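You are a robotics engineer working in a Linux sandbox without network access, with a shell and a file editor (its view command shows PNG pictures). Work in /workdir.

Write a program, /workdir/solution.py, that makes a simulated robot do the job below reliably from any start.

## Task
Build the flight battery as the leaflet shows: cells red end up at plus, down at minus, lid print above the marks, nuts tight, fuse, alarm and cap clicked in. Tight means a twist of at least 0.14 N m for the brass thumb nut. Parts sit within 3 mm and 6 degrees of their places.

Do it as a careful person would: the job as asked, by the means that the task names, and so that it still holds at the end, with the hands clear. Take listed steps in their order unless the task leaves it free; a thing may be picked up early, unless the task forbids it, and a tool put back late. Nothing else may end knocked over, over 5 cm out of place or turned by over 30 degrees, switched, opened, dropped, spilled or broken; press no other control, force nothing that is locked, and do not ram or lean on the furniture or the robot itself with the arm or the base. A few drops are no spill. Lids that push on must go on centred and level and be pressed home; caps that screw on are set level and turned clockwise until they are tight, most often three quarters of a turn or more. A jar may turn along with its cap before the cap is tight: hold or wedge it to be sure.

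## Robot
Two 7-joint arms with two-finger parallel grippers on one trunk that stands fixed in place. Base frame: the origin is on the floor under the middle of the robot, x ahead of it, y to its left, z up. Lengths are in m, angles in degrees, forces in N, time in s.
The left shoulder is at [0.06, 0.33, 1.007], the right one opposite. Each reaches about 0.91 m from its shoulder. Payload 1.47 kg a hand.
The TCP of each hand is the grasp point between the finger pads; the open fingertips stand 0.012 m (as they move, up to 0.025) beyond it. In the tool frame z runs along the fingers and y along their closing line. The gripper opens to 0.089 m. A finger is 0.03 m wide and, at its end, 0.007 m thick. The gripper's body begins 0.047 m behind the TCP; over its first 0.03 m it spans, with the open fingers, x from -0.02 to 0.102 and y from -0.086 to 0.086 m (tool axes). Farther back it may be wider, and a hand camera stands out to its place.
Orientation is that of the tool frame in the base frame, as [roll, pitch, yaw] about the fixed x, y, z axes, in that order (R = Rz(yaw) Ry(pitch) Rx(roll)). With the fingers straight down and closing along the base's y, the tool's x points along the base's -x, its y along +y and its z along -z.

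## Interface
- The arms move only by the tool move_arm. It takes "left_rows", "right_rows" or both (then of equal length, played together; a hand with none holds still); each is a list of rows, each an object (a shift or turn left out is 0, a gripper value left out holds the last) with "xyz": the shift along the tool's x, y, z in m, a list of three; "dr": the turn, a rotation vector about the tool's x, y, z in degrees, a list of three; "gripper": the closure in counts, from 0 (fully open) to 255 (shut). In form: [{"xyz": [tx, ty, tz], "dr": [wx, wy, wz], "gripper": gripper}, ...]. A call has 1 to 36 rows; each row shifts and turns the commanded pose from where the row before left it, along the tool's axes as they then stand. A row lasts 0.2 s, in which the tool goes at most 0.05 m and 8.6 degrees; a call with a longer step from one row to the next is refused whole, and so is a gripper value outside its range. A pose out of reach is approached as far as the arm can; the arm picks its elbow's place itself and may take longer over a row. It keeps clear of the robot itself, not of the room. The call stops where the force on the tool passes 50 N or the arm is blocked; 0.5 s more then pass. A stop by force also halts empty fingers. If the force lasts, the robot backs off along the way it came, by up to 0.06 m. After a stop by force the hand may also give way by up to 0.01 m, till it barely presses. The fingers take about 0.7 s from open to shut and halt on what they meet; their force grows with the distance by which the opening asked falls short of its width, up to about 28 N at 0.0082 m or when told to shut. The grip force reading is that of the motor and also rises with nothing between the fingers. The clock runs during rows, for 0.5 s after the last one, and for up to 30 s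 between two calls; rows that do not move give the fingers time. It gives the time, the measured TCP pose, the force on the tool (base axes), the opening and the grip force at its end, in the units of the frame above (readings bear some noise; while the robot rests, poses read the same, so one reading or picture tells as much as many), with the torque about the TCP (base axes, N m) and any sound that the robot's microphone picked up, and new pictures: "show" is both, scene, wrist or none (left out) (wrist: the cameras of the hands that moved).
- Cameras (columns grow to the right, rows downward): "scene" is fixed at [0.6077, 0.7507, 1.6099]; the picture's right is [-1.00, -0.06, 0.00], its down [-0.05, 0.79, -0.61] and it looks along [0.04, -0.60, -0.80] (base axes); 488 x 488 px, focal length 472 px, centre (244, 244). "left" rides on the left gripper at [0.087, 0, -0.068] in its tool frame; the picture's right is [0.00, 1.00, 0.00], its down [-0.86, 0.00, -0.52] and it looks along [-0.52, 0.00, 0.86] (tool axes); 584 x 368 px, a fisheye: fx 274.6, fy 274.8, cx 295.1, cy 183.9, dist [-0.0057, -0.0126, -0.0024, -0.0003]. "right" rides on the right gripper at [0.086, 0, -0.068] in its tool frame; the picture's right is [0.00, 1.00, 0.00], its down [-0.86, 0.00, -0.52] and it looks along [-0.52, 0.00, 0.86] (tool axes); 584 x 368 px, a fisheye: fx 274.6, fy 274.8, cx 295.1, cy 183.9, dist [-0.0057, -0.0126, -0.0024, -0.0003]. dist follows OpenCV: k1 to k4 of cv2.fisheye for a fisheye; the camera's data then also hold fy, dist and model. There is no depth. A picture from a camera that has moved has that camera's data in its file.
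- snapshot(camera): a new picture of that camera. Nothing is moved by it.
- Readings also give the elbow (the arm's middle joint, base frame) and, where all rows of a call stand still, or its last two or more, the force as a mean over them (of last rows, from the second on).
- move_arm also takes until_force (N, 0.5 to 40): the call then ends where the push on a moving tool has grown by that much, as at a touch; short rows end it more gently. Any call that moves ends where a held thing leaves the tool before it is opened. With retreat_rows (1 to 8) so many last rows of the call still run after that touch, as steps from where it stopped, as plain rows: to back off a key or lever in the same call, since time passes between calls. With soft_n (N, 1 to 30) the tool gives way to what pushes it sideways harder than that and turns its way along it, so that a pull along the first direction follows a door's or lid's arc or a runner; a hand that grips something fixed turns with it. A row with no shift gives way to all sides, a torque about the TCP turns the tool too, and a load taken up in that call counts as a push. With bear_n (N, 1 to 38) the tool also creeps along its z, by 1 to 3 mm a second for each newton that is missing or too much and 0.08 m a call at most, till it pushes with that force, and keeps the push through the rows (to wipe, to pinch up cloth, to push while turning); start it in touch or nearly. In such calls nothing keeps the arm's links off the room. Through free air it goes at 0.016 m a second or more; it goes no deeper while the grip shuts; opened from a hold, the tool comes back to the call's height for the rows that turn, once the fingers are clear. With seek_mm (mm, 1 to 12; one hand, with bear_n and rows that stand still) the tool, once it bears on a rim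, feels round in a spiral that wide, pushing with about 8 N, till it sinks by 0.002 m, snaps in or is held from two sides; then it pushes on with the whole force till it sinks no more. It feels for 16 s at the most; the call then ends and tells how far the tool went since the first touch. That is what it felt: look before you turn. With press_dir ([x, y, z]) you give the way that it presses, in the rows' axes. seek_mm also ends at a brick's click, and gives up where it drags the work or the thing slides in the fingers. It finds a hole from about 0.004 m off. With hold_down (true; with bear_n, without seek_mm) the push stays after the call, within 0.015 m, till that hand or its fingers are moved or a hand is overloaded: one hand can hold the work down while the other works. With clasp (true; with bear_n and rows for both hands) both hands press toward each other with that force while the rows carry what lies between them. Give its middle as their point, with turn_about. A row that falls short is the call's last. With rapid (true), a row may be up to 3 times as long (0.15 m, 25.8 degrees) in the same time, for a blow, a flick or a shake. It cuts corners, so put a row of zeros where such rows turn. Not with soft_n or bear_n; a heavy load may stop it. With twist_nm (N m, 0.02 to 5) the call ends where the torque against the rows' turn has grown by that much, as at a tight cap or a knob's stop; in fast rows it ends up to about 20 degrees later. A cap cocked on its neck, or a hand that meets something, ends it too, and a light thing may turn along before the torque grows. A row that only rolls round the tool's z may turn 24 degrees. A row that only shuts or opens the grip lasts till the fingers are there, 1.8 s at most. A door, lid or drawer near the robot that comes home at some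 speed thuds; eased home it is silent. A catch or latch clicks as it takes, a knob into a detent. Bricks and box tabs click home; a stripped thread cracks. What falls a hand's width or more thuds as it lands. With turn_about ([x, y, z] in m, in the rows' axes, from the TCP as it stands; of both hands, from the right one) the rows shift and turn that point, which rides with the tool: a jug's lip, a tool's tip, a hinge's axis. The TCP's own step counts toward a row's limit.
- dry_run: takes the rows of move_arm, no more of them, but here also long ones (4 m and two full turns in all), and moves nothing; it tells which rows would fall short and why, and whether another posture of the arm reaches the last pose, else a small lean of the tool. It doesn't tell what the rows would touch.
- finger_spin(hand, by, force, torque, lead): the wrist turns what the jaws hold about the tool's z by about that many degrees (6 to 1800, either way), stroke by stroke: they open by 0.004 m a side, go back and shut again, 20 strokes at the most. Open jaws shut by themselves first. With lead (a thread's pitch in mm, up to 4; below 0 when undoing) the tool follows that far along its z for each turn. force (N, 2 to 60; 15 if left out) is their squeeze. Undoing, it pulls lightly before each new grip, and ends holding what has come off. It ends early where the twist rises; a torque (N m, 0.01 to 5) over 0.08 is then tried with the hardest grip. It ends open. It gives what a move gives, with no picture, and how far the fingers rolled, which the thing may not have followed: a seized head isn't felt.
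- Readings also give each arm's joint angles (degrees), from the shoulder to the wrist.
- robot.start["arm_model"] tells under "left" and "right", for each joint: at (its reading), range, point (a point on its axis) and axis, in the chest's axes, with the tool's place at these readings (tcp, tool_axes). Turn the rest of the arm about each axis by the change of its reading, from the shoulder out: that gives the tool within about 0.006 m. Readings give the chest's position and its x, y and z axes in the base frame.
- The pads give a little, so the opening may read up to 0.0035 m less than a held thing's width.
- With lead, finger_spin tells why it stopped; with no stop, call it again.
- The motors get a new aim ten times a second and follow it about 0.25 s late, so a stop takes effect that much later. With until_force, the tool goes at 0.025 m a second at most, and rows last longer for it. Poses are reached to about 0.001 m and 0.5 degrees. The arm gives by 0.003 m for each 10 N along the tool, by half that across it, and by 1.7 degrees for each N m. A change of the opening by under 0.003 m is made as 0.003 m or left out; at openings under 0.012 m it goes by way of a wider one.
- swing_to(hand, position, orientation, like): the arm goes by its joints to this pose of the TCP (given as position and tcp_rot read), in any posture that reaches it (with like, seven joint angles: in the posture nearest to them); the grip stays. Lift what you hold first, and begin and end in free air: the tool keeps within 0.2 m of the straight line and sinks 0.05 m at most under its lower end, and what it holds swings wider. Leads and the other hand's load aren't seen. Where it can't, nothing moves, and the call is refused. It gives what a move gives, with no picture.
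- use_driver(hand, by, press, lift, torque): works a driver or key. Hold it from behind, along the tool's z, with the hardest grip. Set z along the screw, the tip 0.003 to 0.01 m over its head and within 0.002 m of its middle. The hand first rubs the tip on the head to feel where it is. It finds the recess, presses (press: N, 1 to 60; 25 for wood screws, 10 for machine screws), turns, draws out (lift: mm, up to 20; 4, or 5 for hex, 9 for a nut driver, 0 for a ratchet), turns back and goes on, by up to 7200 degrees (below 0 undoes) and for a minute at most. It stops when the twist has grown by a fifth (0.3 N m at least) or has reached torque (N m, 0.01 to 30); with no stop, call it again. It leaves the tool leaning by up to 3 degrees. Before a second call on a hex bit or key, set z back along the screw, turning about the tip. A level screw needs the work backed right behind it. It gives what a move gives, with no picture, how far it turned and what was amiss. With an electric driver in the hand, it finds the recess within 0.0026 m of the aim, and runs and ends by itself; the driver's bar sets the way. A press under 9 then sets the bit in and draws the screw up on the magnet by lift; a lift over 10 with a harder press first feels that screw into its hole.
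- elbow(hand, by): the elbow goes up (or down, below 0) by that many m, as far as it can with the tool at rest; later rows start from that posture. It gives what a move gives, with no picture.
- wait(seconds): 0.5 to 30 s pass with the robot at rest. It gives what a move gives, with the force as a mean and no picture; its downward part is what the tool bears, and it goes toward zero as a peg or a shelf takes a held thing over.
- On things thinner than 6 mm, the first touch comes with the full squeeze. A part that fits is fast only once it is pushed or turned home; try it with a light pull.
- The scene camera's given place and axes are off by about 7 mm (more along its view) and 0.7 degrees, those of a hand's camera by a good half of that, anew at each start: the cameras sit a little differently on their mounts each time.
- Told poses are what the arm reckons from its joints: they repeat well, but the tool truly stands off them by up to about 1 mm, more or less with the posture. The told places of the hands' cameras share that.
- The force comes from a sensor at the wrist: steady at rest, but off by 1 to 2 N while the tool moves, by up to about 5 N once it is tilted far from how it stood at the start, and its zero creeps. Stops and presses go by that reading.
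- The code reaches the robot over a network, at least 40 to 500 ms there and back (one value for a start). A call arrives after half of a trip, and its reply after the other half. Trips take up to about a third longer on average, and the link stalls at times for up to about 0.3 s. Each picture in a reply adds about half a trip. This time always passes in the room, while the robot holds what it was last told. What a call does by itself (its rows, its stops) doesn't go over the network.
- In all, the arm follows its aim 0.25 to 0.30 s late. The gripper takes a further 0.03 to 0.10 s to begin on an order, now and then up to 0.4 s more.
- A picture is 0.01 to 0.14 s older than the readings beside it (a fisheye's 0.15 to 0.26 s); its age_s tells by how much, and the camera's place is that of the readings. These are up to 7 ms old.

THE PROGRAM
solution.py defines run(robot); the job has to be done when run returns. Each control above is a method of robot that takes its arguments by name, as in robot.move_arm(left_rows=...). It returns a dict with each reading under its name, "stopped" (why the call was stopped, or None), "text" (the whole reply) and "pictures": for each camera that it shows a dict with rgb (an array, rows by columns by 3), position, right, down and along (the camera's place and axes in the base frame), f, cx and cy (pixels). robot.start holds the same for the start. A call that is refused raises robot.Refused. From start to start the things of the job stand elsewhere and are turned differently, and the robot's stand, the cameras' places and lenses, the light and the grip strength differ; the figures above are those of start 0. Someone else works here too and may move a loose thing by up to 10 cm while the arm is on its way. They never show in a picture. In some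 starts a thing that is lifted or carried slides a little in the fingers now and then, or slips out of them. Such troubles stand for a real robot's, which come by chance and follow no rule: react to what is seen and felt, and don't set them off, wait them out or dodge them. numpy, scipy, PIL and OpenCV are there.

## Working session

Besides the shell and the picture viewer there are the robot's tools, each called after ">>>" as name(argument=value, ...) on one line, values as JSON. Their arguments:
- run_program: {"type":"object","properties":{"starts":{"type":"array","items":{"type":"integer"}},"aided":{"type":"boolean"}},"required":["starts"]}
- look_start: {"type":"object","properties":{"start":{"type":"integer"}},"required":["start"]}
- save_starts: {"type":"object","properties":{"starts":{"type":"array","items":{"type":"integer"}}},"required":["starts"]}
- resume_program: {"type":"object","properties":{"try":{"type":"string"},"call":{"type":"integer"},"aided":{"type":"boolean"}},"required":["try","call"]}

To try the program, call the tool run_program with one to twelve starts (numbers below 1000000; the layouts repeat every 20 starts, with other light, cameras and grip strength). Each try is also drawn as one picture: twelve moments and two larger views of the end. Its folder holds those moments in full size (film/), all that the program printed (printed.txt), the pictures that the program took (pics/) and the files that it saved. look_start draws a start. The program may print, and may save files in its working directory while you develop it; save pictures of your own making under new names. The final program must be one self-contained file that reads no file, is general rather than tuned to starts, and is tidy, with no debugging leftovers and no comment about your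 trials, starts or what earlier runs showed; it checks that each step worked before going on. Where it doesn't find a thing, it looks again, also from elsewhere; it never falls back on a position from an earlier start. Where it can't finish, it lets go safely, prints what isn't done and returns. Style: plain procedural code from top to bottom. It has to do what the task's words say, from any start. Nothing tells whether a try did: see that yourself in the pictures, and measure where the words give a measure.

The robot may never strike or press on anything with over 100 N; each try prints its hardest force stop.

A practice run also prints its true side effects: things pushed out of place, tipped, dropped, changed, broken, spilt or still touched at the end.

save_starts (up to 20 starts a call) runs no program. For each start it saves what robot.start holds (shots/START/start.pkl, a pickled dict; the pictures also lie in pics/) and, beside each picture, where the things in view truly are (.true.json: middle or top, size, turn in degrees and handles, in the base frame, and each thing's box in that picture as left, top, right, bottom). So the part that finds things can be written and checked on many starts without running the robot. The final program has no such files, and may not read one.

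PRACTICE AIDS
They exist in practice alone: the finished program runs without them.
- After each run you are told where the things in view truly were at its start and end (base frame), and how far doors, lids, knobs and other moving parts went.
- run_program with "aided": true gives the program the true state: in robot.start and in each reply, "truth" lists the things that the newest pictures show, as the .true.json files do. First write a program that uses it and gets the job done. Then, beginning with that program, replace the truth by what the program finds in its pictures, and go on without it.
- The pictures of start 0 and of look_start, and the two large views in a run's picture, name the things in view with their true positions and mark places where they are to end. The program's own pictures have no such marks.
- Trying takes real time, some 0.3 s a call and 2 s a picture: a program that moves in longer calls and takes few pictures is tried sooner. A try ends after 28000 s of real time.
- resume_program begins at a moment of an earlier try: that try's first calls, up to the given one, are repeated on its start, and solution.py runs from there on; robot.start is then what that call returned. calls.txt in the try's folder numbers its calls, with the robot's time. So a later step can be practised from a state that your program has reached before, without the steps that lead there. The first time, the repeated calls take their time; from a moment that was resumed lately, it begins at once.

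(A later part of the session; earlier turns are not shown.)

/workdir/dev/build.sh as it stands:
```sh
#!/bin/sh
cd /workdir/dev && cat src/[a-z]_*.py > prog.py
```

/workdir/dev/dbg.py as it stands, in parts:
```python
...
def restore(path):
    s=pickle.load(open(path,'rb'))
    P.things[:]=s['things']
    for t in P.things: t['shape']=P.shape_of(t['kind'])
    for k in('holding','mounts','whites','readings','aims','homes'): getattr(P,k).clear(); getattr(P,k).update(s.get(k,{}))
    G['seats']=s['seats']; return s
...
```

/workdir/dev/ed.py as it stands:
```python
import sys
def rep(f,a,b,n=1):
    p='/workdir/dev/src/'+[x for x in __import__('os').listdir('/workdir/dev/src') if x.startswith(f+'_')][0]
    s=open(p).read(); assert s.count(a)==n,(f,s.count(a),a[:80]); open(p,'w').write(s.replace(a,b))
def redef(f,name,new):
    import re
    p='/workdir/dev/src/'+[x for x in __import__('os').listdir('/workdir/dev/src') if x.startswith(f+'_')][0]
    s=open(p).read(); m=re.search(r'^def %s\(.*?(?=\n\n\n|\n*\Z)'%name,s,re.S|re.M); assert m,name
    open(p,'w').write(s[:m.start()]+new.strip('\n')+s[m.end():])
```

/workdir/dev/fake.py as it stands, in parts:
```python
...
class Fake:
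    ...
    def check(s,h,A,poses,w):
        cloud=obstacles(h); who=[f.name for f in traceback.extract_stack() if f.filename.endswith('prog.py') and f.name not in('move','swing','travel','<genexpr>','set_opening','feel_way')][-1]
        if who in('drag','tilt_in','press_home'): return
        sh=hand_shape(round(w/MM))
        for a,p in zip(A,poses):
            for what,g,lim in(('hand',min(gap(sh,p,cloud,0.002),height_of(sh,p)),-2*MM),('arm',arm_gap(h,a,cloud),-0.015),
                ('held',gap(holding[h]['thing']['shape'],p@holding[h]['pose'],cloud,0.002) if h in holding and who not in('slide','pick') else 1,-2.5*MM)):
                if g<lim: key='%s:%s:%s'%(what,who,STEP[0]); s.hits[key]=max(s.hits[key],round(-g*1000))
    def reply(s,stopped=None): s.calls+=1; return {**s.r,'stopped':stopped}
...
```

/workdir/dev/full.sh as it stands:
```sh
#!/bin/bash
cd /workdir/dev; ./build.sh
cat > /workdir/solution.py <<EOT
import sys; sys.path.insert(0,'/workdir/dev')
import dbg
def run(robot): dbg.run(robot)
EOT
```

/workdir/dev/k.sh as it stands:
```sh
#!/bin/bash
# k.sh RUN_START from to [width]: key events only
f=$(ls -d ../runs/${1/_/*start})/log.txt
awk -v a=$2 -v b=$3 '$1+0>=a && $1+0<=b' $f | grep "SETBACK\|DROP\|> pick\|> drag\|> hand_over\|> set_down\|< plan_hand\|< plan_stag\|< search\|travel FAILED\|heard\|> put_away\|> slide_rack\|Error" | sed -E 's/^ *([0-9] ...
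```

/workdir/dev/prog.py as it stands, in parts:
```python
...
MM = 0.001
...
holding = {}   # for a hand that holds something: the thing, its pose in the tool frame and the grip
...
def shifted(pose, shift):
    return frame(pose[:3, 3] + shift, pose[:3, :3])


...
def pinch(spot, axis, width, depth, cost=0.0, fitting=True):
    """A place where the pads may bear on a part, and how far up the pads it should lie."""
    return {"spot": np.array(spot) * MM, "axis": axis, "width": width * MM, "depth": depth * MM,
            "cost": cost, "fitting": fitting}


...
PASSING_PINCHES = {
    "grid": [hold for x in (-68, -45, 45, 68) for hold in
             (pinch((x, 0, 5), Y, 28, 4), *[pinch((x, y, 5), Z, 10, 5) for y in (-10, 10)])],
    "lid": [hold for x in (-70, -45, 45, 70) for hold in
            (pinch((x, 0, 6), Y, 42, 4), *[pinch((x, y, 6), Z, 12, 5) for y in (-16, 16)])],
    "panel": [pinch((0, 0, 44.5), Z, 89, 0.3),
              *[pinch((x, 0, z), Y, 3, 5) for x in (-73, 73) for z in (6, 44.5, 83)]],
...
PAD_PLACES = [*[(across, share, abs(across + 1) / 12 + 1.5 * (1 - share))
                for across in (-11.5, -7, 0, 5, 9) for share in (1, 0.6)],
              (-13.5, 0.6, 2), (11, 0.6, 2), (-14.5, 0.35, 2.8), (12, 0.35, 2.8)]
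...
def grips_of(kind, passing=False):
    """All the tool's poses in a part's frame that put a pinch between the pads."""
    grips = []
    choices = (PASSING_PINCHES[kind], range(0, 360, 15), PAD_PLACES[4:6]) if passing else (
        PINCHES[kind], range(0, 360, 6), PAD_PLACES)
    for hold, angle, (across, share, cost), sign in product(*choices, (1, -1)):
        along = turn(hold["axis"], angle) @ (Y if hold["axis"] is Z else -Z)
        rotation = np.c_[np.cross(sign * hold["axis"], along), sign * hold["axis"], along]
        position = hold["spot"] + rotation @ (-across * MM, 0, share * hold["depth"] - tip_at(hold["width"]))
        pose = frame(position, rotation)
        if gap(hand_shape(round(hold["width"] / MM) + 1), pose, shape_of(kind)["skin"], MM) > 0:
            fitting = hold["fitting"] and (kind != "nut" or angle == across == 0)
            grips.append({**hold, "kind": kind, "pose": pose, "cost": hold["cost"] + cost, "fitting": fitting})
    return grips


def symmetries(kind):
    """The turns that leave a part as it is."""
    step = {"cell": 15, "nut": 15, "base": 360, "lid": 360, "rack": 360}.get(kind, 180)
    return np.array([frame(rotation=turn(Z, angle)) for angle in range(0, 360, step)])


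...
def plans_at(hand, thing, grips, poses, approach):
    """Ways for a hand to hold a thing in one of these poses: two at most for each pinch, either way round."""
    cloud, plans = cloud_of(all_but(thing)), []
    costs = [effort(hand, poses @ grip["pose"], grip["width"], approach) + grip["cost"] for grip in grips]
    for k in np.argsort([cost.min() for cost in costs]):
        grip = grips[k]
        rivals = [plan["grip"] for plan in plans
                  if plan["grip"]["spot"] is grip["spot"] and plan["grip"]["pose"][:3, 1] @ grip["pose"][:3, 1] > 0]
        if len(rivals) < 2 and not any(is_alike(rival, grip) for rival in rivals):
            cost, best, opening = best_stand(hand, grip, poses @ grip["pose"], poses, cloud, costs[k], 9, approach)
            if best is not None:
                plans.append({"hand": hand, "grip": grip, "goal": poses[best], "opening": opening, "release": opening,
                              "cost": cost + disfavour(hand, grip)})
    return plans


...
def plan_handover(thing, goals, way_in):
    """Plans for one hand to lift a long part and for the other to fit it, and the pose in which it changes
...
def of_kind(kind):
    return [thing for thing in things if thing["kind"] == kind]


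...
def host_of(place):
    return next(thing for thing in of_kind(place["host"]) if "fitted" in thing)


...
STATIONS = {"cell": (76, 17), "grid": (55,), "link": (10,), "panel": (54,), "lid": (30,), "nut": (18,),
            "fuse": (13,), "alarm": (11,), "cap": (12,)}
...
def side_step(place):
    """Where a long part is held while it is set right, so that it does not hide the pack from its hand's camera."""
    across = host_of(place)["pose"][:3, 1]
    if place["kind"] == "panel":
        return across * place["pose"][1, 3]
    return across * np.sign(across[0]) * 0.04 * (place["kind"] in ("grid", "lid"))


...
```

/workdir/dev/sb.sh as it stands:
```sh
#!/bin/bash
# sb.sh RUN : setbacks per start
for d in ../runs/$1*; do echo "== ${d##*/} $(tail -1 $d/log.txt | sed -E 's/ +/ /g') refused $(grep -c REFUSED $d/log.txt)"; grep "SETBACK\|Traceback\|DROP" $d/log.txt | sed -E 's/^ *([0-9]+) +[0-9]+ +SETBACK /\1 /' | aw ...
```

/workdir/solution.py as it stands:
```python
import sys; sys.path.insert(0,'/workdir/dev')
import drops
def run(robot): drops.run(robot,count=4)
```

```bash
cd /workdir/dev; cat > /tmp/e1.py <<'EOF'
from ed import *
rep('e','''    "grid": [hold for x in (-68, -45, 45, 68) for hold in
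             (pinch((x, 0, 5), Y, 28, 4), *[pinch((x, y, 5), Z, 10, 5) for y in (-10, 10)])],
''','''    "grid": [*[pinch((x, 0, 18), Y, 28, 5) for x in (-88, 88)], *[pinch((x, 0, 5), Y, 28, 4) for x in (-60, 60)],
             *[pinch((x, y, 5), Z, 10, 5) for x, y in product((-68, -45, 45, 68), (-10, 10))]],
''')
rep('e','''    "lid": [hold for x in (-70, -45, 45, 70) for hold in
            (pinch((x, 0, 6), Y, 42, 4), *[pinch((x, y, 6), Z, 12, 5) for y in (-16, 16)])],
''','''    "lid": [*[pinch((x, 0, 6), Y, 42, 4) for x in (-75, -45, 45, 75)],
            *[pinch((x, y, 6), Z, 12, 5) for x, y in product((-70, -45, 45, 70), (-16, 16))]],
''')
rep('e','''range(0, 360, 15), PAD_PLACES[4:6]) if passing''','''range(0, 360, 15), PAD_PLACES[:10]) if passing''')
rep('e','''two at most for each pinch''','''four at most for each pinch''')
rep('e','''len(rivals) < 2 and''','''len(rivals) < 4 and''')
EOF
PYTHONPATH=. python3 /tmp/e1.py; ./build.sh; cat > t43.py <<'EOF'
from t9 import *
import dbg, prog as P
np.set_printoptions(precision=3,suppress=True,linewidth=200)
L=sorted(glob.glob('/workdir/runs/035_start512/state*')); f=min(L,key=lambda x:abs(int(x[-8:-4])-505)); s=dbg.restore(f); holding.clear(); print(f,s['name'])
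g,=of_kind('grid'); l,=of_kind('lid'); p0=g['pose'].copy(); pl0=l['pose'].copy()
for t in (g,l):
    k=t['kind']
    if t is l: g['pose']=shifted(p0,-Y); l['pose']=p0
    place=[p for p in s['seats'] if p['kind']==k][0]
    goals=host_of(place)['pose']@place['pose']@symmetries(k); way=side_step(place)+(STATIONS[k][0]+25)*MM*Z
    t0=time.time(); grips_of(k,True); print(k,len(grips_of(k,True)),time.time()-t0)
    t0=time.time(); r=plan_handover(t,goals,way); print(time.time()-t0)
    if r:
        for p in r[:2]: print(p['hand'],p['grip']['spot']*1000,p['grip']['pose'][:3,2].round(2),p['grip']['pose'][:3,0].round(1),p['grip']['pose'][:3,3]*1000,round(p['cost'],1))
        print(r[2])
EOF
timeout 500 python3 t43.py
```

```text
/workdir/runs/035_start512/state0508.pkl advance
grid 2272 2.127652168273926
5.257118225097656
right [-88.   0.  18.] [ 0.  0. -1.] [-1.  0.  0.] [-88.      0.     36.763] 0.1
left [0. 0. 6.] [-0.41  0.   -0.91] [ 0.9  0.  -0.4] [ 8.038  0.    24.054] 0.6
[[ 0.    -1.     0.     0.55 ]
 [ 1.     0.     0.    -0.15 ]
 [ 0.     0.     1.     0.908]
 [ 0.     0.     0.     1.   ]]
lid 2593 2.226837396621704
4.860920190811157
right [75.  0.  6.] [-0.5   0.   -0.87] [ 0.9  0.  -0.5] [77.332  0.    28.039] 2.1
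left [0. 0. 7.] [ 0.41  0.   -0.91] [-0.9  0.  -0.4] [-7.18   0.    23.126] 0.6
[[-0.    1.    0.    0.55]
 [-1.   -0.    0.   -0.15]
 [ 0.    0.    1.    0.91]
 [ 0.    0.    0.    1.  ]]
```

```bash
cd /workdir/dev; cat res2.sh; ls /workdir/runs/035_start512/ | head -20; ./k.sh 035_512 490 540 200 | head -30
sed -i "s/if g<lim: key=/if g<lim and not(what=='held' and STEP[0] in('grid','lid','nut') and who in('lower_in','insert','offer','align')): key=/" fake.py
nohup python3 fake.py "range(30,70)" > f0.txt 2>&1 &
```

```text
#!/bin/bash
# res2.sh run_dir call kind : resume there and stop once that kind is all fitted
cat > /workdir/solution.py <<EOT
import sys; sys.path.insert(0,'/workdir/dev')
import dbg, prog as P
def fix(r,s):
    if s['name']=='free_hands': P.free_hands(r)
    P.take_stock(r,0)
    for place in s['seats']:
        if place['kind']=='$3' and not any(t.get('fitted') is place for t in P.things): P.persist(r,P.advance,place)
    return True
def run(robot): dbg.run(robot,dbg.resume('/workdir/runs/$1/state$(printf %04d $2).pkl',fix))
EOT
calls.txt
film
film.png
log.txt
meas001.pkl
meas002.pkl
meas003.pkl
meas004.pkl
meas005.pkl
meas006.pkl
meas007.pkl
meas008.pkl
meas009.pkl
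meas010.pkl
meas011.pkl
meas012.pkl
meas013.pkl
meas014.pkl
meas015.pkl
meas016.pkl
500 > set_down(right P[ 670. -390. 740.] z[-0. -0. 1.] x[-0.64 -0.77 -0. ] 0.0440)
519 < stage = plan(right c1 Y place lean 0) 5s
519 > pick(grid[ 669 -390 752] up[-0. 0. 1.] yaw49 plan(right c1 Y place lean 0))
530 > set_down(right P[ 610. -450. 740.] z[-0. -0. 1.] x[-0.64 -0.77 -0. ] 0.0440)
```

```bash
cd /workdir/dev; ls /workdir/runs/035_start512/state* | xargs -n1 basename | tr '\n' ' '; cat dbg.py | sed -n 1,200p
```

```text
state0000.pkl state0053.pkl state0098.pkl state0102.pkl state0126.pkl state0148.pkl state0170.pkl state0193.pkl state0215.pkl state0220.pkl state0250.pkl state0259.pkl state0280.pkl state0301.pkl state0324.pkl state0346.pkl state0367.pkl state0391.pkl state0413.pkl state0444.pkl state0477.pkl state0508.pkl state0538.pkl state0569.pkl state0599.pkl state0630.pkl state0659.pkl state0690.pkl state0721.pkl state0752.pkl state0782.pkl state0813.pkl state0843.pkl state0874.pkl state0904.pkl state0935.pkl state0965.pkl state0996.pkl state1026.pkl # development wrapper: tracing, saved pictures with the model's state, checkpoints for resume_program
import os; os.environ['OMP_NUM_THREADS']=os.environ['OPENBLAS_NUM_THREADS']='1'
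import sys,pickle,time,shutil,traceback,json,resource
import numpy as np, cv2
cv2.setNumThreads(1)
import prog as P
np.set_printoptions(precision=2,suppress=True,linewidth=200)
G={'calls':0,'depth':0,'view':0,'meas':0,'seats':None}
def log(*a):
    G['f'].write('%4d %4.0f '%(G['calls'],P.readings.get('time',0))+' '*G['depth']+' '.join(str(x) for x in a)+'\n'); G['f'].flush()
def fmt(x):
    if isinstance(x,dict):
        if 'shape' in x and 'pose' in x:
            R=x['pose'][:3,:3]; return '%s%s up%s yaw%.1f'%(x['kind'],np.round(P.middle_of(x)*1000,1),np.round(R[2],2),np.degrees(np.arctan2(R[1,0],R[0,0])))+(' m%.2f f%.2f'%(x['match'],x['fit']) if 'match' in x else '')
        if 'grip' in x: g=x['grip']; return 'plan(%s c%.1f %s place lean %d open %d/%d)'%(x['hand'],x['cost'],'XYZ'[g['axis'].argmax()],P.angle_between(-(x['goal']@g['pose'])[:3,2],P.Z),x['opening']*1000,x['release']*1000)
        if 'host' in x: return 'seat(%s %s)'%(x['kind'],np.round(x['pose'][:3,3]*1000))
        return '{}'
    if isinstance(x,np.ndarray):
        if x.shape==(4,4): return 'P%s z%s x%s'%(np.round(x[:3,3]*1000,1),np.round(x[:3,2],2),np.round(x[:3,0],2))
        return str(x.tolist() if x.size<7 and x.dtype==int else np.round(x,4).tolist()) if x.size<7 else 'arr'
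    if isinstance(x,(list,tuple)): return '['+','.join(fmt(y) for y in x[:7])+']'
    if isinstance(x,(float,np.floating)): return '%.4f'%x
    if isinstance(x,(str,bool,int,np.bool_)) or x is None: return str(x)
    return ''
class Robot:
    def __init__(s,r): s.r=r; s.Refused=r.Refused; s.start=r.start
    def __getattr__(s,n):
        def call(**kw):
            G['calls']+=1
            try: r=getattr(s.r,n)(**kw)
            except s.r.Refused as e:
                G['calls']-=1; log('REFUSED',n,str(e)[:30],P.joints(kw['hand']).round() if 'like' in kw else '',np.round(kw.get('like',0))); raise
            if n=='swing_to': open('swings.txt','a').write('%s %s %s %s\n'%(kw['hand'] in P.holding,P.joints(kw['hand']).round(),np.round(kw['like']),np.round(r[kw['hand']+'_joint angles'])))
            if n!='snapshot':
                h=kw.get('hand') or ('left' if 'left_rows' in kw else 'right')
                extra=[l for l in r['text'].split('\n') if l and not l.startswith(('left_','right_','chest','time')) and 'joints allow' not in l]
                if r['stopped'] or extra or abs(r[h+'_contact_force'][2])>5 or 'until_force' in kw or 'bear_n' in kw or n=='finger_spin' or 'gripper' in (kw.get(h+'_rows') or [{}])[0]:
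                    log('.',n,h,np.round(np.array(r[h+'_position'])*1000,1),'F',r[h+'_contact_force'],'T',r[h+'_wrist_torque'],'w%.1f'%(r[h+'_gripper_width']*1000),(r['stopped'] or '').replace('the force on the tool changed by as much as was asked; the commanded pose now lies on the row\'s line, as far along as the tool got','TOUCH'),' | '.join(extra).replace(r['stopped'] or '@','')[:500])
            return r
        return call
def strip(t): return {k:v for k,v in t.items() if k!='shape'}
def trace(name,enter=True):
    f=getattr(P,name)
    def g(*a,**k):
        s='%s(%s)'%(name,' '.join(x for x in (fmt(x) for x in a) if x and x not in('{}',) and not x.startswith('[{}')))
        if name in CHECK: checkpoint(name,a)
        if enter: log('>',s)
        G['depth']+=1; t0=time.process_time()
        try: r=f(*a,**k)
        except P.Setback as e:
            if not hasattr(e,'seen'): e.seen=1; log('SETBACK',name,e)
            raise
        finally: G['depth']-=1
        log('<',name if enter else s,'=',fmt(r),'%.0fs'%(time.process_time()-t0) if time.process_time()-t0>2 else '')
        return r
    setattr(P,name,g)
CHECK=('advance','free_hands','insert','bring_base_near','find_marks','tighten_nuts','make_fast')
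def checkpoint(name,a):
    shapes=[t.pop('shape') for t in P.things]
    try: pickle.dump({'things':P.things,'holding':P.holding,'mounts':P.mounts,'whites':P.whites,'readings':P.readings,'aims':P.aims,'homes':P.homes,'sounds':P.sounds,'seats':G['seats'],'name':name,'args':a[1:]},open('state%04d.pkl'%G['calls'],'wb'))
    finally:
        for t,s in zip(P.things,shapes): t['shape']=s
def restore(path):
    s=pickle.load(open(path,'rb'))
    P.things[:]=s['things']
    for t in P.things: t['shape']=P.shape_of(t['kind'])
    for k in('holding','mounts','whites','readings','aims','homes'): getattr(P,k).clear(); getattr(P,k).update(s.get(k,{}))
    G['seats']=s['seats']; return s
def patch():
    pictures,measure,build=P.pictures,P.measure,P.build
    def pics(robot,*hands):
        views=pictures(robot,*hands)
        for v in views:
            G['view']+=1; v['id']=G['view']
            pickle.dump({**{k:x for k,x in v.items() if k not in('rgb','hands')},'png':cv2.imencode('.png',v['rgb'])[1],'hands':[(h['pose'],P.readings[n+'_gripper_width']) for h,n in zip(v['hands'],(v['hand'],P.OTHER[v['hand']]))],'things':[(t['kind'],t['pose']) for t in P.things]},open('view%03d.pkl'%v['id'],'wb'))
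        log('views',[(v['id'],v['hand'][0]) for v in views]); return views
    def meas(groups,views,*a,**k):
        caller=sys._getframe(1).f_code.co_name
        if caller in('sharpened',): return measure(groups,views,*a,**k)
        targets=[g[0] for g in groups]
        before=[t['pose'] for t in targets]; r=measure(groups,views,*a,**k); G['meas']+=1
        pickle.dump({'views':[v['id'] for v in views],'targets':[(t['kind'],b,t['pose']) for t,b in zip(targets,before)],'things':[(t['kind'],t['pose']) for t in P.all_but(*targets)],'args':a,'refined':[v['refined'] for v in views],'riders':[[t['kind'] for t in g[1:]] for g in groups]},open('meas%03d.pkl'%G['meas'],'wb'))
        log('measure#%d'%G['meas'],caller,'; '.join('%s %d/%d d%s r%s'%(t['kind'],*f,(P.middle_of(t)-P.carry(b,t['shape']['middle']))*1000,np.degrees(P.turn_vector(t['pose'][:3,:3]@b[:3,:3].T)).round(1)) for t,b,f in zip(targets,before,r)))
        return r
    def bld(robot,seats): G['seats']=seats; return build(robot,seats)
    P.pictures,P.measure,P.build=pics,meas,bld
    for n in open('/workdir/dev/trace.txt').read().split():
        if hasattr(P,n.lstrip('-')): trace(n.lstrip('-'),not n.startswith('-'))
    travel=P.travel
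    def trav(robot,hand,goal,*a):
        r=travel(robot,hand,goal,*a)
        if not r: log('travel FAILED',hand,fmt(goal))
        return r
    P.travel=trav
def run(robot,hook=None):
    G['f']=open('log.txt','w'); shutil.copy('/workdir/dev/prog.py','prog_used.py'); patch(); r=Robot(robot); t0=time.time()
    try:
        if hook: hook(r)
        else: P.run(r)
    except SystemExit: log('exit')
    except Exception: log(traceback.format_exc()); print(traceback.format_exc()[-600:])
    log('END real %.0f cpu %.0f mem %d'%(time.time()-t0,time.process_time(),resource.getrusage(resource.RUSAGE_SELF).ru_maxrss/1000))
def resume(path,fix=None):
    def hook(r):
        s=restore(path); G['calls']=int(path[-8:-4]); P.note({k:v for k,v in r.start.items() if k!='arm_model'})
        if fix and fix(r,s): return
        if s['name'] in('bring_base_near','find_marks'):
            if s['name']=='bring_base_near': P.persist(r,P.bring_base_near)
            G['seats']=P.seats_of(P.persist(r,P.find_marks))
        elif s['name']=='insert':
            t=P.holding[s['args'][0]['hand']]['thing']; P.insert(r,*s['args']); P.make_fast(r,t,s['args'][1])
        elif s['name']=='free_hands': P.free_hands(r); P.take_stock(r,0)
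        elif s['name']=='tighten_nuts': P.persist(r,P.tighten_nuts)
        P.build(r,G['seats']); P.free_hands(r)
    return hook
```

```bash
cd /workdir/dev; ./res2.sh 035_start512 508 grid; cat ../solution.py | tail -2
```

```text
    return True
def run(robot): dbg.run(robot,dbg.resume('/workdir/runs/035_start512/state0508.pkl',fix))
```

>>> resume_program(try="035_start512", call=508)

```text
start 512: the program ran to its end; ended at 1022 s after 90 calls; force stops 0; side effects: none; picture: runs/036_start512/film.png
truly, at the start (base frame, m): pack base middle [0.715, 0.141, 0.8], turned -4.0 degrees; blue cell middle [0.605, 0.482, 0.783], turned -74.0 degrees; blue cell middle [0.583, 0.388, 0.783], turned -106.0 degrees; blue cell middle [0.646, 0.371, 0.783], turned -106.0 degrees; blue cell middle [0.662, 0.428, 0.783], turned -106.0 degrees; blue cell middle [0.567, 0.33, 0.783], turned -106.0 degrees; blue cell middle [0.63, 0.313, 0.783], turned -106.0 degrees; side panel middle [0.733, 0.346, 0.793], turned -106.0 degrees; side panel middle [0.801, 0.327, 0.793], turned -106.0 degrees; cell grid middle [0.746, -0.128, 0.76], turned -86.0 degrees; copper link middle [0.877, -0.107, 0.748], turned -80.0 degrees; copper link middle [0.542, -0.259, 0.753], turned 27.0 degrees; copper link middle [0.553, -0.027, 0.756], turned -82.0 degrees; pack lid middle [0.811, -0.123, 0.758], turned -86.0 degrees; brass thumb nut middle [0.507, -0.034, 0.747], turned 122.0 degrees; brass thumb nut middle [0.606, -0.17, 0.755], turned -83.0 degrees
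truly, at the end (base frame, m): pack base middle [0.611, 0.091, 0.8], turned -50.0 degrees; blue cell middle [0.603, 0.1, 0.781], turned -31.0 degrees; blue cell middle [0.588, 0.119, 0.781], turned -81.0 degrees; blue cell middle [0.636, 0.062, 0.781], turned -81.0 degrees; blue cell middle [0.652, 0.043, 0.781], turned -81.0 degrees; blue cell middle [0.571, 0.139, 0.781], turned -81.0 degrees; blue cell middle [0.62, 0.081, 0.781], turned -81.0 degrees; side panel middle [0.733, 0.346, 0.793], turned -106.0 degrees; side panel middle [0.801, 0.327, 0.793], turned -106.0 degrees; cell grid middle [0.611, 0.091, 0.823], turned -50.0 degrees; copper link middle [0.877, -0.107, 0.748], turned -80.0 degrees; copper link middle [0.542, -0.259, 0.753], turned 27.0 degrees; copper link middle [0.553, -0.027, 0.756], turned -82.0 degrees; pack lid middle [0.811, -0.123, 0.758], turned -86.0 degrees; brass thumb nut middle [0.507, -0.034, 0.747], turned 122.0 degrees; brass thumb nut middle [0.606, -0.17, 0.755], turned -83.0 degrees
```

```bash
cd /workdir/dev; ./k.sh 036_512 500 700 220 | head -40; cat f0.txt
```

```text
549 < stage = [plan(right c1 Y place lean 0),False] 4s
549 < handover plan
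549 > hand_over(grid[ 669 -390 752] up[-0. 0. 1.] yaw49 plan(right c0 Y place lean 0) plan(left c0 Y place lean 24 open 44/44) P[ 550. -150. 907] z[0. 0. 1.] x[0. 1. 0.])
549 > pick(grid[ 669 -390 752] up[-0. 0. 1.] yaw49 plan(right c0 Y place lean 0))
30 107s 0.62,0.03,130  
31 122s 0.57,0.03,99 startx2 linkx2 lid fuse 
32 80s 0.61,0.00,89  
```

```bash
cd /workdir/dev; ./full.sh; renice -n 15 -p $(pgrep -f fake.py)
```

```text
bash: renice: command not found
```

>>> run_program(starts=[600,602,603,604,605,606,607,608,612,618])

```text
start 600: the program ran to its end; ended at 2954 s after 1425 calls; force stops 0; side effects: none; picture: runs/037_start600/film.png
truly, at the start (base frame, m): pack base middle [0.683, 0.018, 0.8], turned -68.0 degrees; blue cell middle [0.625, 0.528, 0.775], turned 42.0 degrees; blue cell middle [0.558, 0.271, 0.783], turned -96.0 degrees; blue cell middle [0.623, 0.264, 0.783], turned -96.0 degrees; blue cell middle [0.629, 0.324, 0.783], turned -96.0 degrees; blue cell middle [0.552, 0.211, 0.783], turned -96.0 degrees; blue cell middle [0.617, 0.205, 0.783], turned -96.0 degrees; side panel middle [0.713, 0.255, 0.793], turned -96.0 degrees; side panel middle [0.783, 0.249, 0.793], turned -96.0 degrees; cell grid middle [0.74, -0.294, 0.76], turned -92.0 degrees; copper link middle [0.699, -0.125, 0.748], turned -2.0 degrees; copper link middle [0.52, 0.017, 0.748], turned 70.0 degrees; copper link middle [0.495, -0.24, 0.748], turned 99.0 degrees; pack lid middle [0.854, -0.308, 0.756], turned 111.0 degrees; brass thumb nut middle [0.605, -0.338, 0.755], turned -132.0 degrees; brass thumb nut middle [0.546, -0.423, 0.75], turned -2.0 degrees
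truly, at the end (base frame, m): pack base middle [0.611, 0.001, 0.8], turned -91.0 degrees; blue cell middle [0.61, -0.061, 0.781], turned -67.0 degrees; side panel middle [0.595, 0.002, 0.791], turned -91.0 degrees; side panel middle [0.627, 0.001, 0.791], turned -91.0 degrees; cell grid middle [0.611, 0.001, 0.823], turned -91.0 degrees; pack lid middle [0.611, 0.001, 0.846], turned -91.0 degrees; brass thumb nut middle [0.613, 0.09, 0.855], turned 109.0 degrees; brass thumb nut middle [0.61, -0.088, 0.855], turned 68.0 degrees; blade fuse middle [0.612, 0.043, 0.863], turned 89.0 degrees; voltage alarm middle [0.611, 0.001, 0.864], turned 89.0 degrees; dust cap middle [0.611, -0.038, 0.861], turned 89.0 degrees; fittings board middle [0.69, -0.292, 0.748], turned -92.0 degrees; cell rack middle [0.668, 0.26, 0.755], turned -95.0 degrees

start 602: the program ran to its end; ended at 2966 s after 1664 calls; force stops 0; side effects: none; picture: runs/037_start602/film.png
truly, at the start (base frame, m): pack base middle [0.633, 0.082, 0.8], turned -27.0 degrees; blue cell middle [0.634, 0.525, 0.775], turned -120.0 degrees; blue cell middle [0.572, 0.285, 0.783], turned -84.0 degrees; blue cell middle [0.636, 0.292, 0.783], turned -84.0 degrees; blue cell middle [0.63, 0.352, 0.783], turned -84.0 degrees; blue cell middle [0.548, 0.23, 0.783], turned -8.0 degrees; blue cell middle [0.643, 0.233, 0.783], turned -84.0 degrees; side panel middle [0.727, 0.302, 0.793], turned -84.0 degrees; side panel middle [0.796, 0.31, 0.793], turned -84.0 degrees; cell grid middle [0.723, -0.384, 0.76], turned 104.0 degrees; copper link middle [0.593, -0.406, 0.748], turned -77.0 degrees; copper link middle [0.564, -0.277, 0.756], turned -39.0 degrees; copper link middle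 [0.85, -0.281, 0.748], turned 53.0 degrees; pack lid middle [0.795, -0.25, 0.758], turned -90.0 degrees; brass thumb nut middle [0.524, -0.132, 0.747], turned -63.0 degrees; brass thumb nut middle [0.498, -0.256, 0.747], turned -77.0 degrees
truly, at the end (base frame, m): pack base middle [0.549, -0.002, 0.8], turned -92.0 degrees; side panel middle [0.565, -0.003, 0.791], turned -92.0 degrees; side panel middle [0.533, -0.002, 0.791], turned -92.0 degrees; cell grid middle [0.549, -0.002, 0.823], turned 88.0 degrees; pack lid middle [0.549, -0.002, 0.846], turned -92.0 degrees; brass thumb nut middle [0.546, -0.091, 0.855], turned -163.0 degrees; brass thumb nut middle [0.553, 0.087, 0.855], turned -140.0 degrees; blade fuse middle [0.551, 0.039, 0.863], turned 88.0 degrees; voltage alarm middle [0.549, -0.002, 0.864], turned 88.0 degrees; dust cap middle [0.548, -0.041, 0.861], turned 88.0 degrees; cell rack middle [0.682, 0.298, 0.755], turned -83.0 degrees; fittings board middle [0.68, -0.25, 0.748], turned -90.0 degrees

start 603: the program ran to its end; ended at 2446 s after 1391 calls; force stops 0; side effects: none; picture: runs/037_start603/film.png
truly, at the start (base frame, m): pack base middle [0.706, -0.051, 0.8], turned 3.0 degrees; blue cell middle [0.685, 0.402, 0.775], turned 64.0 degrees; blue cell middle [0.57, 0.24, 0.783], turned -90.0 degrees; blue cell middle [0.635, 0.24, 0.783], turned -90.0 degrees; blue cell middle [0.635, 0.3, 0.783], turned -90.0 degrees; blue cell middle [0.628, 0.062, 0.775], turned 98.0 degrees; blue cell middle [0.635, 0.18, 0.783], turned -90.0 degrees; side panel middle [0.726, 0.24, 0.793], turned -90.0 degrees; side panel middle [0.796, 0.24, 0.793], turned -90.0 degrees; cell grid middle [0.791, -0.36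, 0.76], turned -85.0 degrees; copper link middle [0.68, -0.506, 0.753], turned 41.0 degrees; copper link middle [0.552, -0.046, 0.748], turned 148.0 degrees; copper link middle [0.658, -0.137, 0.748], turned 1.0 degrees; pack lid middle [0.856, -0.354, 0.758], turned -85.0 degrees; brass thumb nut middle [0.53, -0.258, 0.747], turned 135.0 degrees; brass thumb nut middle [0.643, -0.436, 0.755], turned 90.0 degrees
truly, at the end (base frame, m): pack base middle [0.625, 0.014, 0.8], turned 90.0 degrees; blue cell middle [0.626, -0.048, 0.781], turned 83.0 degrees; side panel middle [0.609, 0.015, 0.791], turned -90.0 degrees; side panel middle [0.641, 0.014, 0.791], turned -90.0 degrees; cell grid middle [0.626, 0.014, 0.823], turned -90.0 degrees; pack lid middle [0.626, 0.014, 0.846], turned 90.0 degrees; brass thumb nut middle [0.625, -0.075, 0.855], turned 44.0 degrees; brass thumb nut middle [0.625, 0.103, 0.855], turned 151.0 degrees; blade fuse middle [0.626, -0.026, 0.862], turned 90.0 degrees; voltage alarm middle [0.626, 0.014, 0.864], turned 90.0 degrees; dust cap middle [0.626, 0.053, 0.861], turned 90.0 degrees; fittings board middle [0.741, -0.364, 0.748], turned -85.0 degrees

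start 604: the program ran to its end; ended at 2323 s after 1370 calls; force stops 0; side effects: none; picture: runs/037_start604/film.png
truly, at the start (base frame, m): pack base middle [0.691, 0.022, 0.8], turned -176.0 degrees; blue cell middle [0.552, 0.377, 0.783], turned 132.0 degrees; blue cell middle [0.577, 0.279, 0.783], turned -93.0 degrees; blue cell middle [0.642, 0.275, 0.783], turned -93.0 degrees; blue cell middle [0.645, 0.335, 0.783], turned -93.0 degrees; blue cell middle [0.573, 0.219, 0.783], turned -93.0 degrees; blue cell middle [0.638, 0.216, 0.783], turned -93.0 degrees; side panel middle [0.733, 0.27, 0.793], turned -93.0 degrees; side panel middle [0.802, 0.266, 0.793], turned -93.0 degrees; cell grid middle [0.712, -0.282, 0.76], turned -101.0 degrees; copper link middle [0.844, 0.099, 0.748], turned -12.0 degrees; copper link middle [0.739, -0.429, 0.748], turned 161.0 degrees; copper link middle [0.539, -0.137, 0.754], turned 18.0 degrees; pack lid middle [0.831, -0.242, 0.758], turned -122.0 degrees; brass thumb nut middle [0.511, -0.236, 0.747], turned -98.0 degrees; brass thumb nut middle [0.546, -0.306, 0.755], turned -73.0 degrees
truly, at the end (base frame, m): pack base middle [0.61, 0.014, 0.8], turned -91.0 degrees; side panel middle [0.594, 0.013, 0.791], turned -91.0 degrees; side panel middle [0.626, 0.012, 0.791], turned -91.0 degrees; cell grid middle [0.61, 0.013, 0.823], turned -91.0 degrees; pack lid middle [0.61, 0.013, 0.846], turned -91.0 degrees; brass thumb nut middle [0.611, 0.103, 0.855], turned 153.0 degrees; brass thumb nut middle [0.609, -0.075, 0.855], turned -45.0 degrees; blade fuse middle [0.61, 0.054, 0.862], turned 89.0 degrees; voltage alarm middle [0.61, 0.013, 0.864], turned 89.0 degrees; dust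 cap middle [0.609, -0.026, 0.861], turned 89.0 degrees; cell rack middle [0.687, 0.273, 0.755], turned -93.0 degrees; fittings board middle [0.694, -0.251, 0.748], turned -92.0 degrees

start 605: the program ran to its end; ended at 2811 s after 1370 calls; force stops 0; side effects: none; picture: runs/037_start605/film.png
truly, at the start (base frame, m): pack base middle [0.673, 0.017, 0.8], turned -33.0 degrees; blue cell middle [0.614, 0.387, 0.783], turned 55.0 degrees; blue cell middle [0.629, 0.284, 0.783], turned -79.0 degrees; blue cell middle [0.693, 0.296, 0.783], turned -79.0 degrees; blue cell middle [0.682, 0.355, 0.783], turned -79.0 degrees; blue cell middle [0.575, 0.129, 0.775], turned 134.0 degrees; blue cell middle [0.704, 0.237, 0.783], turned -79.0 degrees; side panel middle [0.782, 0.313, 0.793], turned -79.0 degrees; side panel middle [0.851, 0.327, 0.793], turned -79.0 degrees; cell grid middle [0.77, -0.272, 0.76], turned -98.0 degrees; copper link middle [0.513, -0.081, 0.748], turned 110.0 degrees; copper link middle [0.524, -0.311, 0.748], turned -90.0 degrees; copper link middle [0.628, -0.303, 0.756], turned -137.0 degrees; pack lid middle [0.902, -0.258, 0.756], turned 171.0 degrees; brass thumb nut middle [0.528, -0.235, 0.747], turned -144.0 degrees; brass thumb nut middle [0.596, -0.354, 0.755], turned -27.0 degrees
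truly, at the end (base frame, m): pack base middle [0.611, 0.001, 0.8], turned -110.0 degrees; blue cell middle [0.606, -0.011, 0.781], turned -69.0 degrees; side panel middle [0.626, -0.004, 0.791], turned -110.0 degrees; side panel middle [0.596, 0.007, 0.791], turned -110.0 degrees; cell grid middle [0.61, 0.002, 0.823], turned -110.0 degrees; pack lid middle [0.61, 0.002, 0.846], turned -110.0 degrees; brass thumb nut middle [0.641, 0.085, 0.855], turned 154.0 degrees; brass thumb nut middle [0.58, -0.083, 0.855], turned 19.0 degrees; blade fuse middle [0.624, 0.04, 0.862], turned 70.0 degrees; voltage alarm middle [0.61, 0.002, 0.864], turned 70.0 degrees; dust cap middle [0.597, -0.035, 0.861], turned 70.0 degrees

start 606: the program ran to its end; ended at 2526 s after 1439 calls; force stops 0; side effects: none; picture: runs/037_start606/film.png
truly, at the start (base frame, m): pack base middle [0.645, 0.05, 0.8], turned 69.0 degrees; blue cell middle [0.507, 0.314, 0.775], turned -177.0 degrees; blue cell middle [0.598, 0.324, 0.783], turned -98.0 degrees; blue cell middle [0.662, 0.314, 0.783], turned -98.0 degrees; blue cell middle [0.671, 0.373, 0.783], turned -98.0 degrees; blue cell middle [0.589, 0.264, 0.783], turned -98.0 degrees; blue cell middle [0.654, 0.255, 0.783], turned -98.0 degrees; side panel middle [0.752, 0.301, 0.793], turned -98.0 degrees; side panel middle [0.821, 0.291, 0.793], turned -98.0 degrees; cell grid middle [0.775, -0.14, 0.752], turned -11.0 degrees; copper link middle [0.562, -0.116, 0.748], turned -120.0 degrees; copper link middle [0.665, -0.441, 0.756], turned 37.0 degrees; copper link middle [0.496, -0.348, 0.748], turned -115.0 degrees; pack lid middle [0.897, -0.334, 0.755], turned 170.0 degrees; brass thumb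 nut middle [0.549, -0.308, 0.755], turned -99.0 degrees; brass thumb nut middle [0.57, -0.379, 0.755], turned -177.0 degrees
truly, at the end (base frame, m): pack base middle [0.623, 0.016, 0.8], turned 90.0 degrees; blue cell middle [0.623, -0.047, 0.781], turned -147.0 degrees; side panel middle [0.64, 0.015, 0.791], turned -90.0 degrees; side panel middle [0.607, 0.015, 0.791], turned -90.0 degrees; cell grid middle [0.624, 0.015, 0.823], turned 90.0 degrees; pack lid middle [0.624, 0.015, 0.846], turned 90.0 degrees; brass thumb nut middle [0.624, -0.073, 0.855], turned 154.0 degrees; brass thumb nut middle [0.623, 0.105, 0.855], turned 162.0 degrees; blade fuse middle [0.624, -0.026, 0.862], turned 90.0 degrees; voltage alarm middle [0.624, 0.015, 0.864], turned 90.0 degrees; dust cap middle [0.624, 0.054, 0.861], turned 90.0 degrees; fittings board middle [0.689, -0.334, 0.748], turned -86.0 degrees; cell rack middle [0.706, 0.308, 0.755], turned -99.0 degrees

start 607: the program ran to its end; ended at 2609 s after 1403 calls; force stops 0; side effects: none; picture: runs/037_start607/film.png
truly, at the start (base frame, m): pack base middle [0.623, 0.088, 0.8], turned 177.0 degrees; blue cell middle [0.567, 0.409, 0.75], turned -94.0 degrees; blue cell middle [0.634, 0.339, 0.783], turned -96.0 degrees; blue cell middle [0.699, 0.332, 0.783], turned -96.0 degrees; blue cell middle [0.705, 0.392, 0.783], turned -96.0 degrees; blue cell middle [0.581, 0.172, 0.775], turned 56.0 degrees; blue cell middle [0.692, 0.272, 0.783], turned -96.0 degrees; side panel middle [0.789, 0.323, 0.793], turned -96.0 degrees; side panel middle [0.859, 0.316, 0.793], turned -96.0 degrees; cell grid middle [0.753, -0.211, 0.76], turned -78.0 degrees; copper link middle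 [0.547, -0.098, 0.745], turned 32.0 degrees; copper link middle [0.595, -0.031, 0.748], turned -4.0 degrees; copper link middle [0.573, -0.367, 0.753], turned -119.0 degrees; pack lid middle [0.817, -0.198, 0.758], turned -78.0 degrees; brass thumb nut middle [0.51, -0.253, 0.747], turned 177.0 degrees; brass thumb nut middle [0.567, -0.313, 0.75], turned -70.0 degrees
truly, at the end (base frame, m): pack base middle [0.6, 0.009, 0.8], turned 132.0 degrees; side panel middle [0.613, 0.019, 0.791], turned -48.0 degrees; side panel middle [0.589, -0.002, 0.791], turned -48.0 degrees; cell grid middle [0.6, 0.009, 0.823], turned -48.0 degrees; pack lid middle [0.601, 0.009, 0.846], turned 132.0 degrees; brass thumb nut middle [0.66, -0.057, 0.855], turned 111.0 degrees; brass thumb nut middle [0.541, 0.075, 0.855], turned -34.0 degrees; blade fuse middle [0.628, -0.022, 0.862], turned 132.0 degrees; voltage alarm middle [0.601, 0.009, 0.864], turned -48.0 degrees; dust cap middle [0.575, 0.038, 0.861], turned 131.0 degrees

start 608: the program ran to its end; ended at 3032 s after 1874 calls; force stops 0; side effects: none; picture: runs/037_start608/film.png
truly, at the start (base frame, m): pack base middle [0.652, 0.135, 0.8], turned -92.0 degrees; blue cell middle [0.635, 0.456, 0.783], turned 42.0 degrees; blue cell middle [0.621, 0.37, 0.783], turned -85.0 degrees; blue cell middle [0.686, 0.376, 0.783], turned -85.0 degrees; blue cell middle [0.68, 0.436, 0.783], turned -85.0 degrees; blue cell middle [0.609, 0.282, 0.783], turned -180.0 degrees; blue cell middle [0.691, 0.317, 0.783], turned -85.0 degrees; side panel middle [0.776, 0.385, 0.793], turned -85.0 degrees; side panel middle [0.846, 0.392, 0.793], turned -85.0 degrees; cell grid middle [0.746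, -0.227, 0.76], turned -91.0 degrees; copper link middle [0.727, 0.157, 0.748], turned 126.0 degrees; copper link middle [0.592, -0.4, 0.748], turned -10.0 degrees; copper link middle [0.722, -0.075, 0.756], turned -111.0 degrees; pack lid middle [0.902, -0.223, 0.755], turned -164.0 degrees; brass thumb nut middle [0.605, -0.074, 0.755], turned 85.0 degrees; brass thumb nut middle [0.56, -0.265, 0.755], turned -137.0 degrees
truly, at the end (base frame, m): pack base middle [0.564, 0.015, 0.8], turned -111.0 degrees; blue cell middle [0.542, -0.044, 0.781], turned -60.0 degrees; side panel middle [0.549, 0.021, 0.791], turned -111.0 degrees; side panel middle [0.579, 0.009, 0.791], turned -111.0 degrees; cell grid middle [0.564, 0.015, 0.823], turned -111.0 degrees; pack lid middle [0.564, 0.015, 0.846], turned -111.0 degrees; brass thumb nut middle [0.532, -0.068, 0.855], turned 82.0 degrees; brass thumb nut middle [0.596, 0.098, 0.855], turned 143.0 degrees; blade fuse middle [0.578, 0.053, 0.862], turned 69.0 degrees; voltage alarm middle [0.564, 0.015, 0.864], turned -111.0 degrees; dust cap middle [0.55, -0.021, 0.861], turned 68.0 degrees; cell rack middle [0.729, 0.381, 0.755], turned -85.0 degrees

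start 612: the program ran to its end; ended at 2493 s after 1305 calls; force stops 0; side effects: none; picture: runs/037_start612/film.png
truly, at the start (base frame, m): pack base middle [0.715, 0.141, 0.8], turned -4.0 degrees; blue cell middle [0.605, 0.482, 0.783], turned -74.0 degrees; blue cell middle [0.583, 0.388, 0.783], turned -106.0 degrees; blue cell middle [0.646, 0.371, 0.783], turned -106.0 degrees; blue cell middle [0.662, 0.428, 0.783], turned -106.0 degrees; blue cell middle [0.567, 0.33, 0.783], turned -106.0 degrees; blue cell middle [0.63, 0.313, 0.783], turned -106.0 degrees; side panel middle [0.733, 0.346, 0.793], turned -106.0 degrees; side panel middle [0.801, 0.327, 0.793], turned -106.0 degrees; cell grid middle [0.746, -0.128, 0.76], turned -86.0 degrees; copper link middle [0.877, -0.107, 0.748], turned -80.0 degrees; copper link middle [0.542, -0.259, 0.753], turned 27.0 degrees; copper link middle [0.553, -0.027, 0.756], turned -82.0 degrees; pack lid middle [0.811, -0.123, 0.758], turned -86.0 degrees; brass thumb nut middle [0.507, -0.034, 0.747], turned 122.0 degrees; brass thumb nut middle [0.606, -0.17, 0.755], turned -83.0 degrees
truly, at the end (base frame, m): pack base middle [0.611, 0.09, 0.8], turned -51.0 degrees; side panel middle [0.598, 0.08, 0.791], turned -51.0 degrees; cell grid middle [0.61, 0.09, 0.823], turned -52.0 degrees; pack lid middle [0.61, 0.09, 0.846], turned -52.0 degrees; brass thumb nut middle [0.555, 0.159, 0.855], turned 52.0 degrees; brass thumb nut middle [0.666, 0.02, 0.855], turned -71.0 degrees; blade fuse middle [0.584, 0.123, 0.863], turned -52.0 degrees; voltage alarm middle [0.61, 0.09, 0.864], turned 128.0 degrees; dust cap middle [0.635, 0.059, 0.861], turned 129.0 degrees; cell rack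 middle [0.689, 0.359, 0.755], turned -106.0 degrees

start 618: the program ran to its end; ended at 3041 s after 1813 calls; force stops 0; side effects: none; picture: runs/037_start618/film.png
truly, at the start (base frame, m): pack base middle [0.7, 0.149, 0.8], turned -19.0 degrees; blue cell middle [0.595, 0.479, 0.783], turned -165.0 degrees; blue cell middle [0.596, 0.376, 0.783], turned -90.0 degrees; blue cell middle [0.661, 0.376, 0.783], turned -90.0 degrees; blue cell middle [0.661, 0.436, 0.783], turned -90.0 degrees; blue cell middle [0.549, 0.195, 0.775], turned -142.0 degrees; blue cell middle [0.661, 0.316, 0.783], turned -90.0 degrees; side panel middle [0.752, 0.377, 0.793], turned -90.0 degrees; side panel middle [0.822, 0.377, 0.793], turned -90.0 degrees; cell grid middle [0.76, -0.399, 0.76], turned 101.0 degrees; copper link middle [0.601, 0.023, 0.748], turned 41.0 degrees; copper link middle [0.618, -0.088, 0.748], turned 45.0 degrees; copper link middle [0.783, 0.019, 0.748], turned -2.0 degrees; pack lid middle [0.829, -0.265, 0.758], turned -87.0 degrees; brass thumb nut middle [0.596, -0.116, 0.747], turned 71.0 degrees; brass thumb nut middle [0.498, -0.215, 0.747], turned -90.0 degrees
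truly, at the end (base frame, m): pack base middle [0.59, 0.008, 0.8], turned 51.0 degrees; blue cell middle [0.551, -0.041, 0.781], turned -151.0 degrees; side panel middle [0.603, -0.001, 0.791], turned -129.0 degrees; cell grid middle [0.59, 0.008, 0.823], turned 51.0 degrees; pack lid middle [0.591, 0.008, 0.846], turned 51.0 degrees; brass thumb nut middle [0.646, 0.077, 0.855], turned -80.0 degrees; brass thumb nut middle [0.534, -0.061, 0.855], turned -162.0 degrees; blade fuse middle [0.565, -0.024, 0.862], turned -129.0 degrees; voltage alarm middle [0.591, 0.008, 0.864], turned 51.0 degrees; dust cap middle [0.615, 0.039, 0.861], turned 51.0 degrees; cell rack middle [0.707, 0.374, 0.755], turned -123.0 degrees
```

```bash
cd /workdir/dev; ./sb.sh 037 | cut -c1-400; cat f0.txt | cut -c1-250
```

```text
== 037_start600 1425 2954 END real 1987 cpu 230 mem 247 refused 0
915 grasp the nut is not where it was x2
== 037_start602 1664 2966 END real 2108 cpu 301 mem 243 refused 0
160 pick the cell slipped out of the fingers; 443 offer the cell slipped out of the fingers; 819 offer the panel slipped out of the fingers; 895 grasp the fingers did not close on the panel; 1223 set_down there is no clear way to set a part down
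== 037_start603 1391 2446 END real 1733 cpu 215 mem 204 refused 0

== 037_start604 1370 2323 END real 1712 cpu 216 mem 202 refused 0

== 037_start605 1369 2811 END real 1895 cpu 215 mem 244 refused 1
667 pick the panel slipped out of the fingers; 863 pick the nut slipped out of the fingers
== 037_start606 1439 2526 END real 1837 cpu 223 mem 242 refused 0
1245 inspect the alarm does not stay put
== 037_start607 1402 2609 END real 1828 cpu 231 mem 217 refused 1

== 037_start608 1874 3032 END real 2190 cpu 361 mem 238 refused 0
1122 advance no loose alarm is to be seen; 1198 inspect the alarm does not stay put; 1228 advance no loose alarm is to be seen; 1287 inspect the alarm is not where it was x2; 1376 advance no loose alarm is to be seen; 1435 inspect the alarm is not where it was x2; 1525 advance no loose alarm is to be seen; 1585 inspect the alarm is not where it was x2; 1674 advance no loose alarm is to be seen
== 037_start612 1305 2493 END real 1768 cpu 248 mem 227 refused 0

== 037_start618 1812 3041 END real 2168 cpu 325 mem 269 refused 1
1005 grasp the nut is not where it was; 1593 insert the cap does not sit in its place
30 107s 0.62,0.03,130  
31 122s 0.57,0.03,99 startx2 linkx2 lid fuse 
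32 80s 0.61,0.00,89  
33 132s 0.61,0.02,89 link lid nut alarm cap 
34 341s 0.61,-0.03,89 lid nutx2 alarm 
35 241s 0.61,0.00,89 lid nut cap {'hand:close_views:cap': 3}
36 271s 0.61,-0.01,89 startx2 grid lid nutx2 fuse 
37 228s 0.63,0.03,99 nut alarm 
38 169s 0.61,0.00,89 fuse 
39 164s 0.61,0.02,89 nut fuse alarm 
40 176s 0.61,0.00,79 nutx2 alarm 
Not done: there is no room for the base. Still to fit: 1 base, 1 lid, 2 panel, 6 cell, 1 grid, 1 fuse, 1 cap, 3 link, 2 nut, 1 alarm.
41 50s 0.68,0.15,121 !there is no room for the basex20 
42 187s 0.63,0.06,89 lid nut alarm 
43 116s 0.63,0.02,59 lid nutx2 
44 126s 0.61,-0.01,89 nut 
45 101s 0.57,0.00,89 alarm 
46 102s 0.62,0.06,99 fuse 
```

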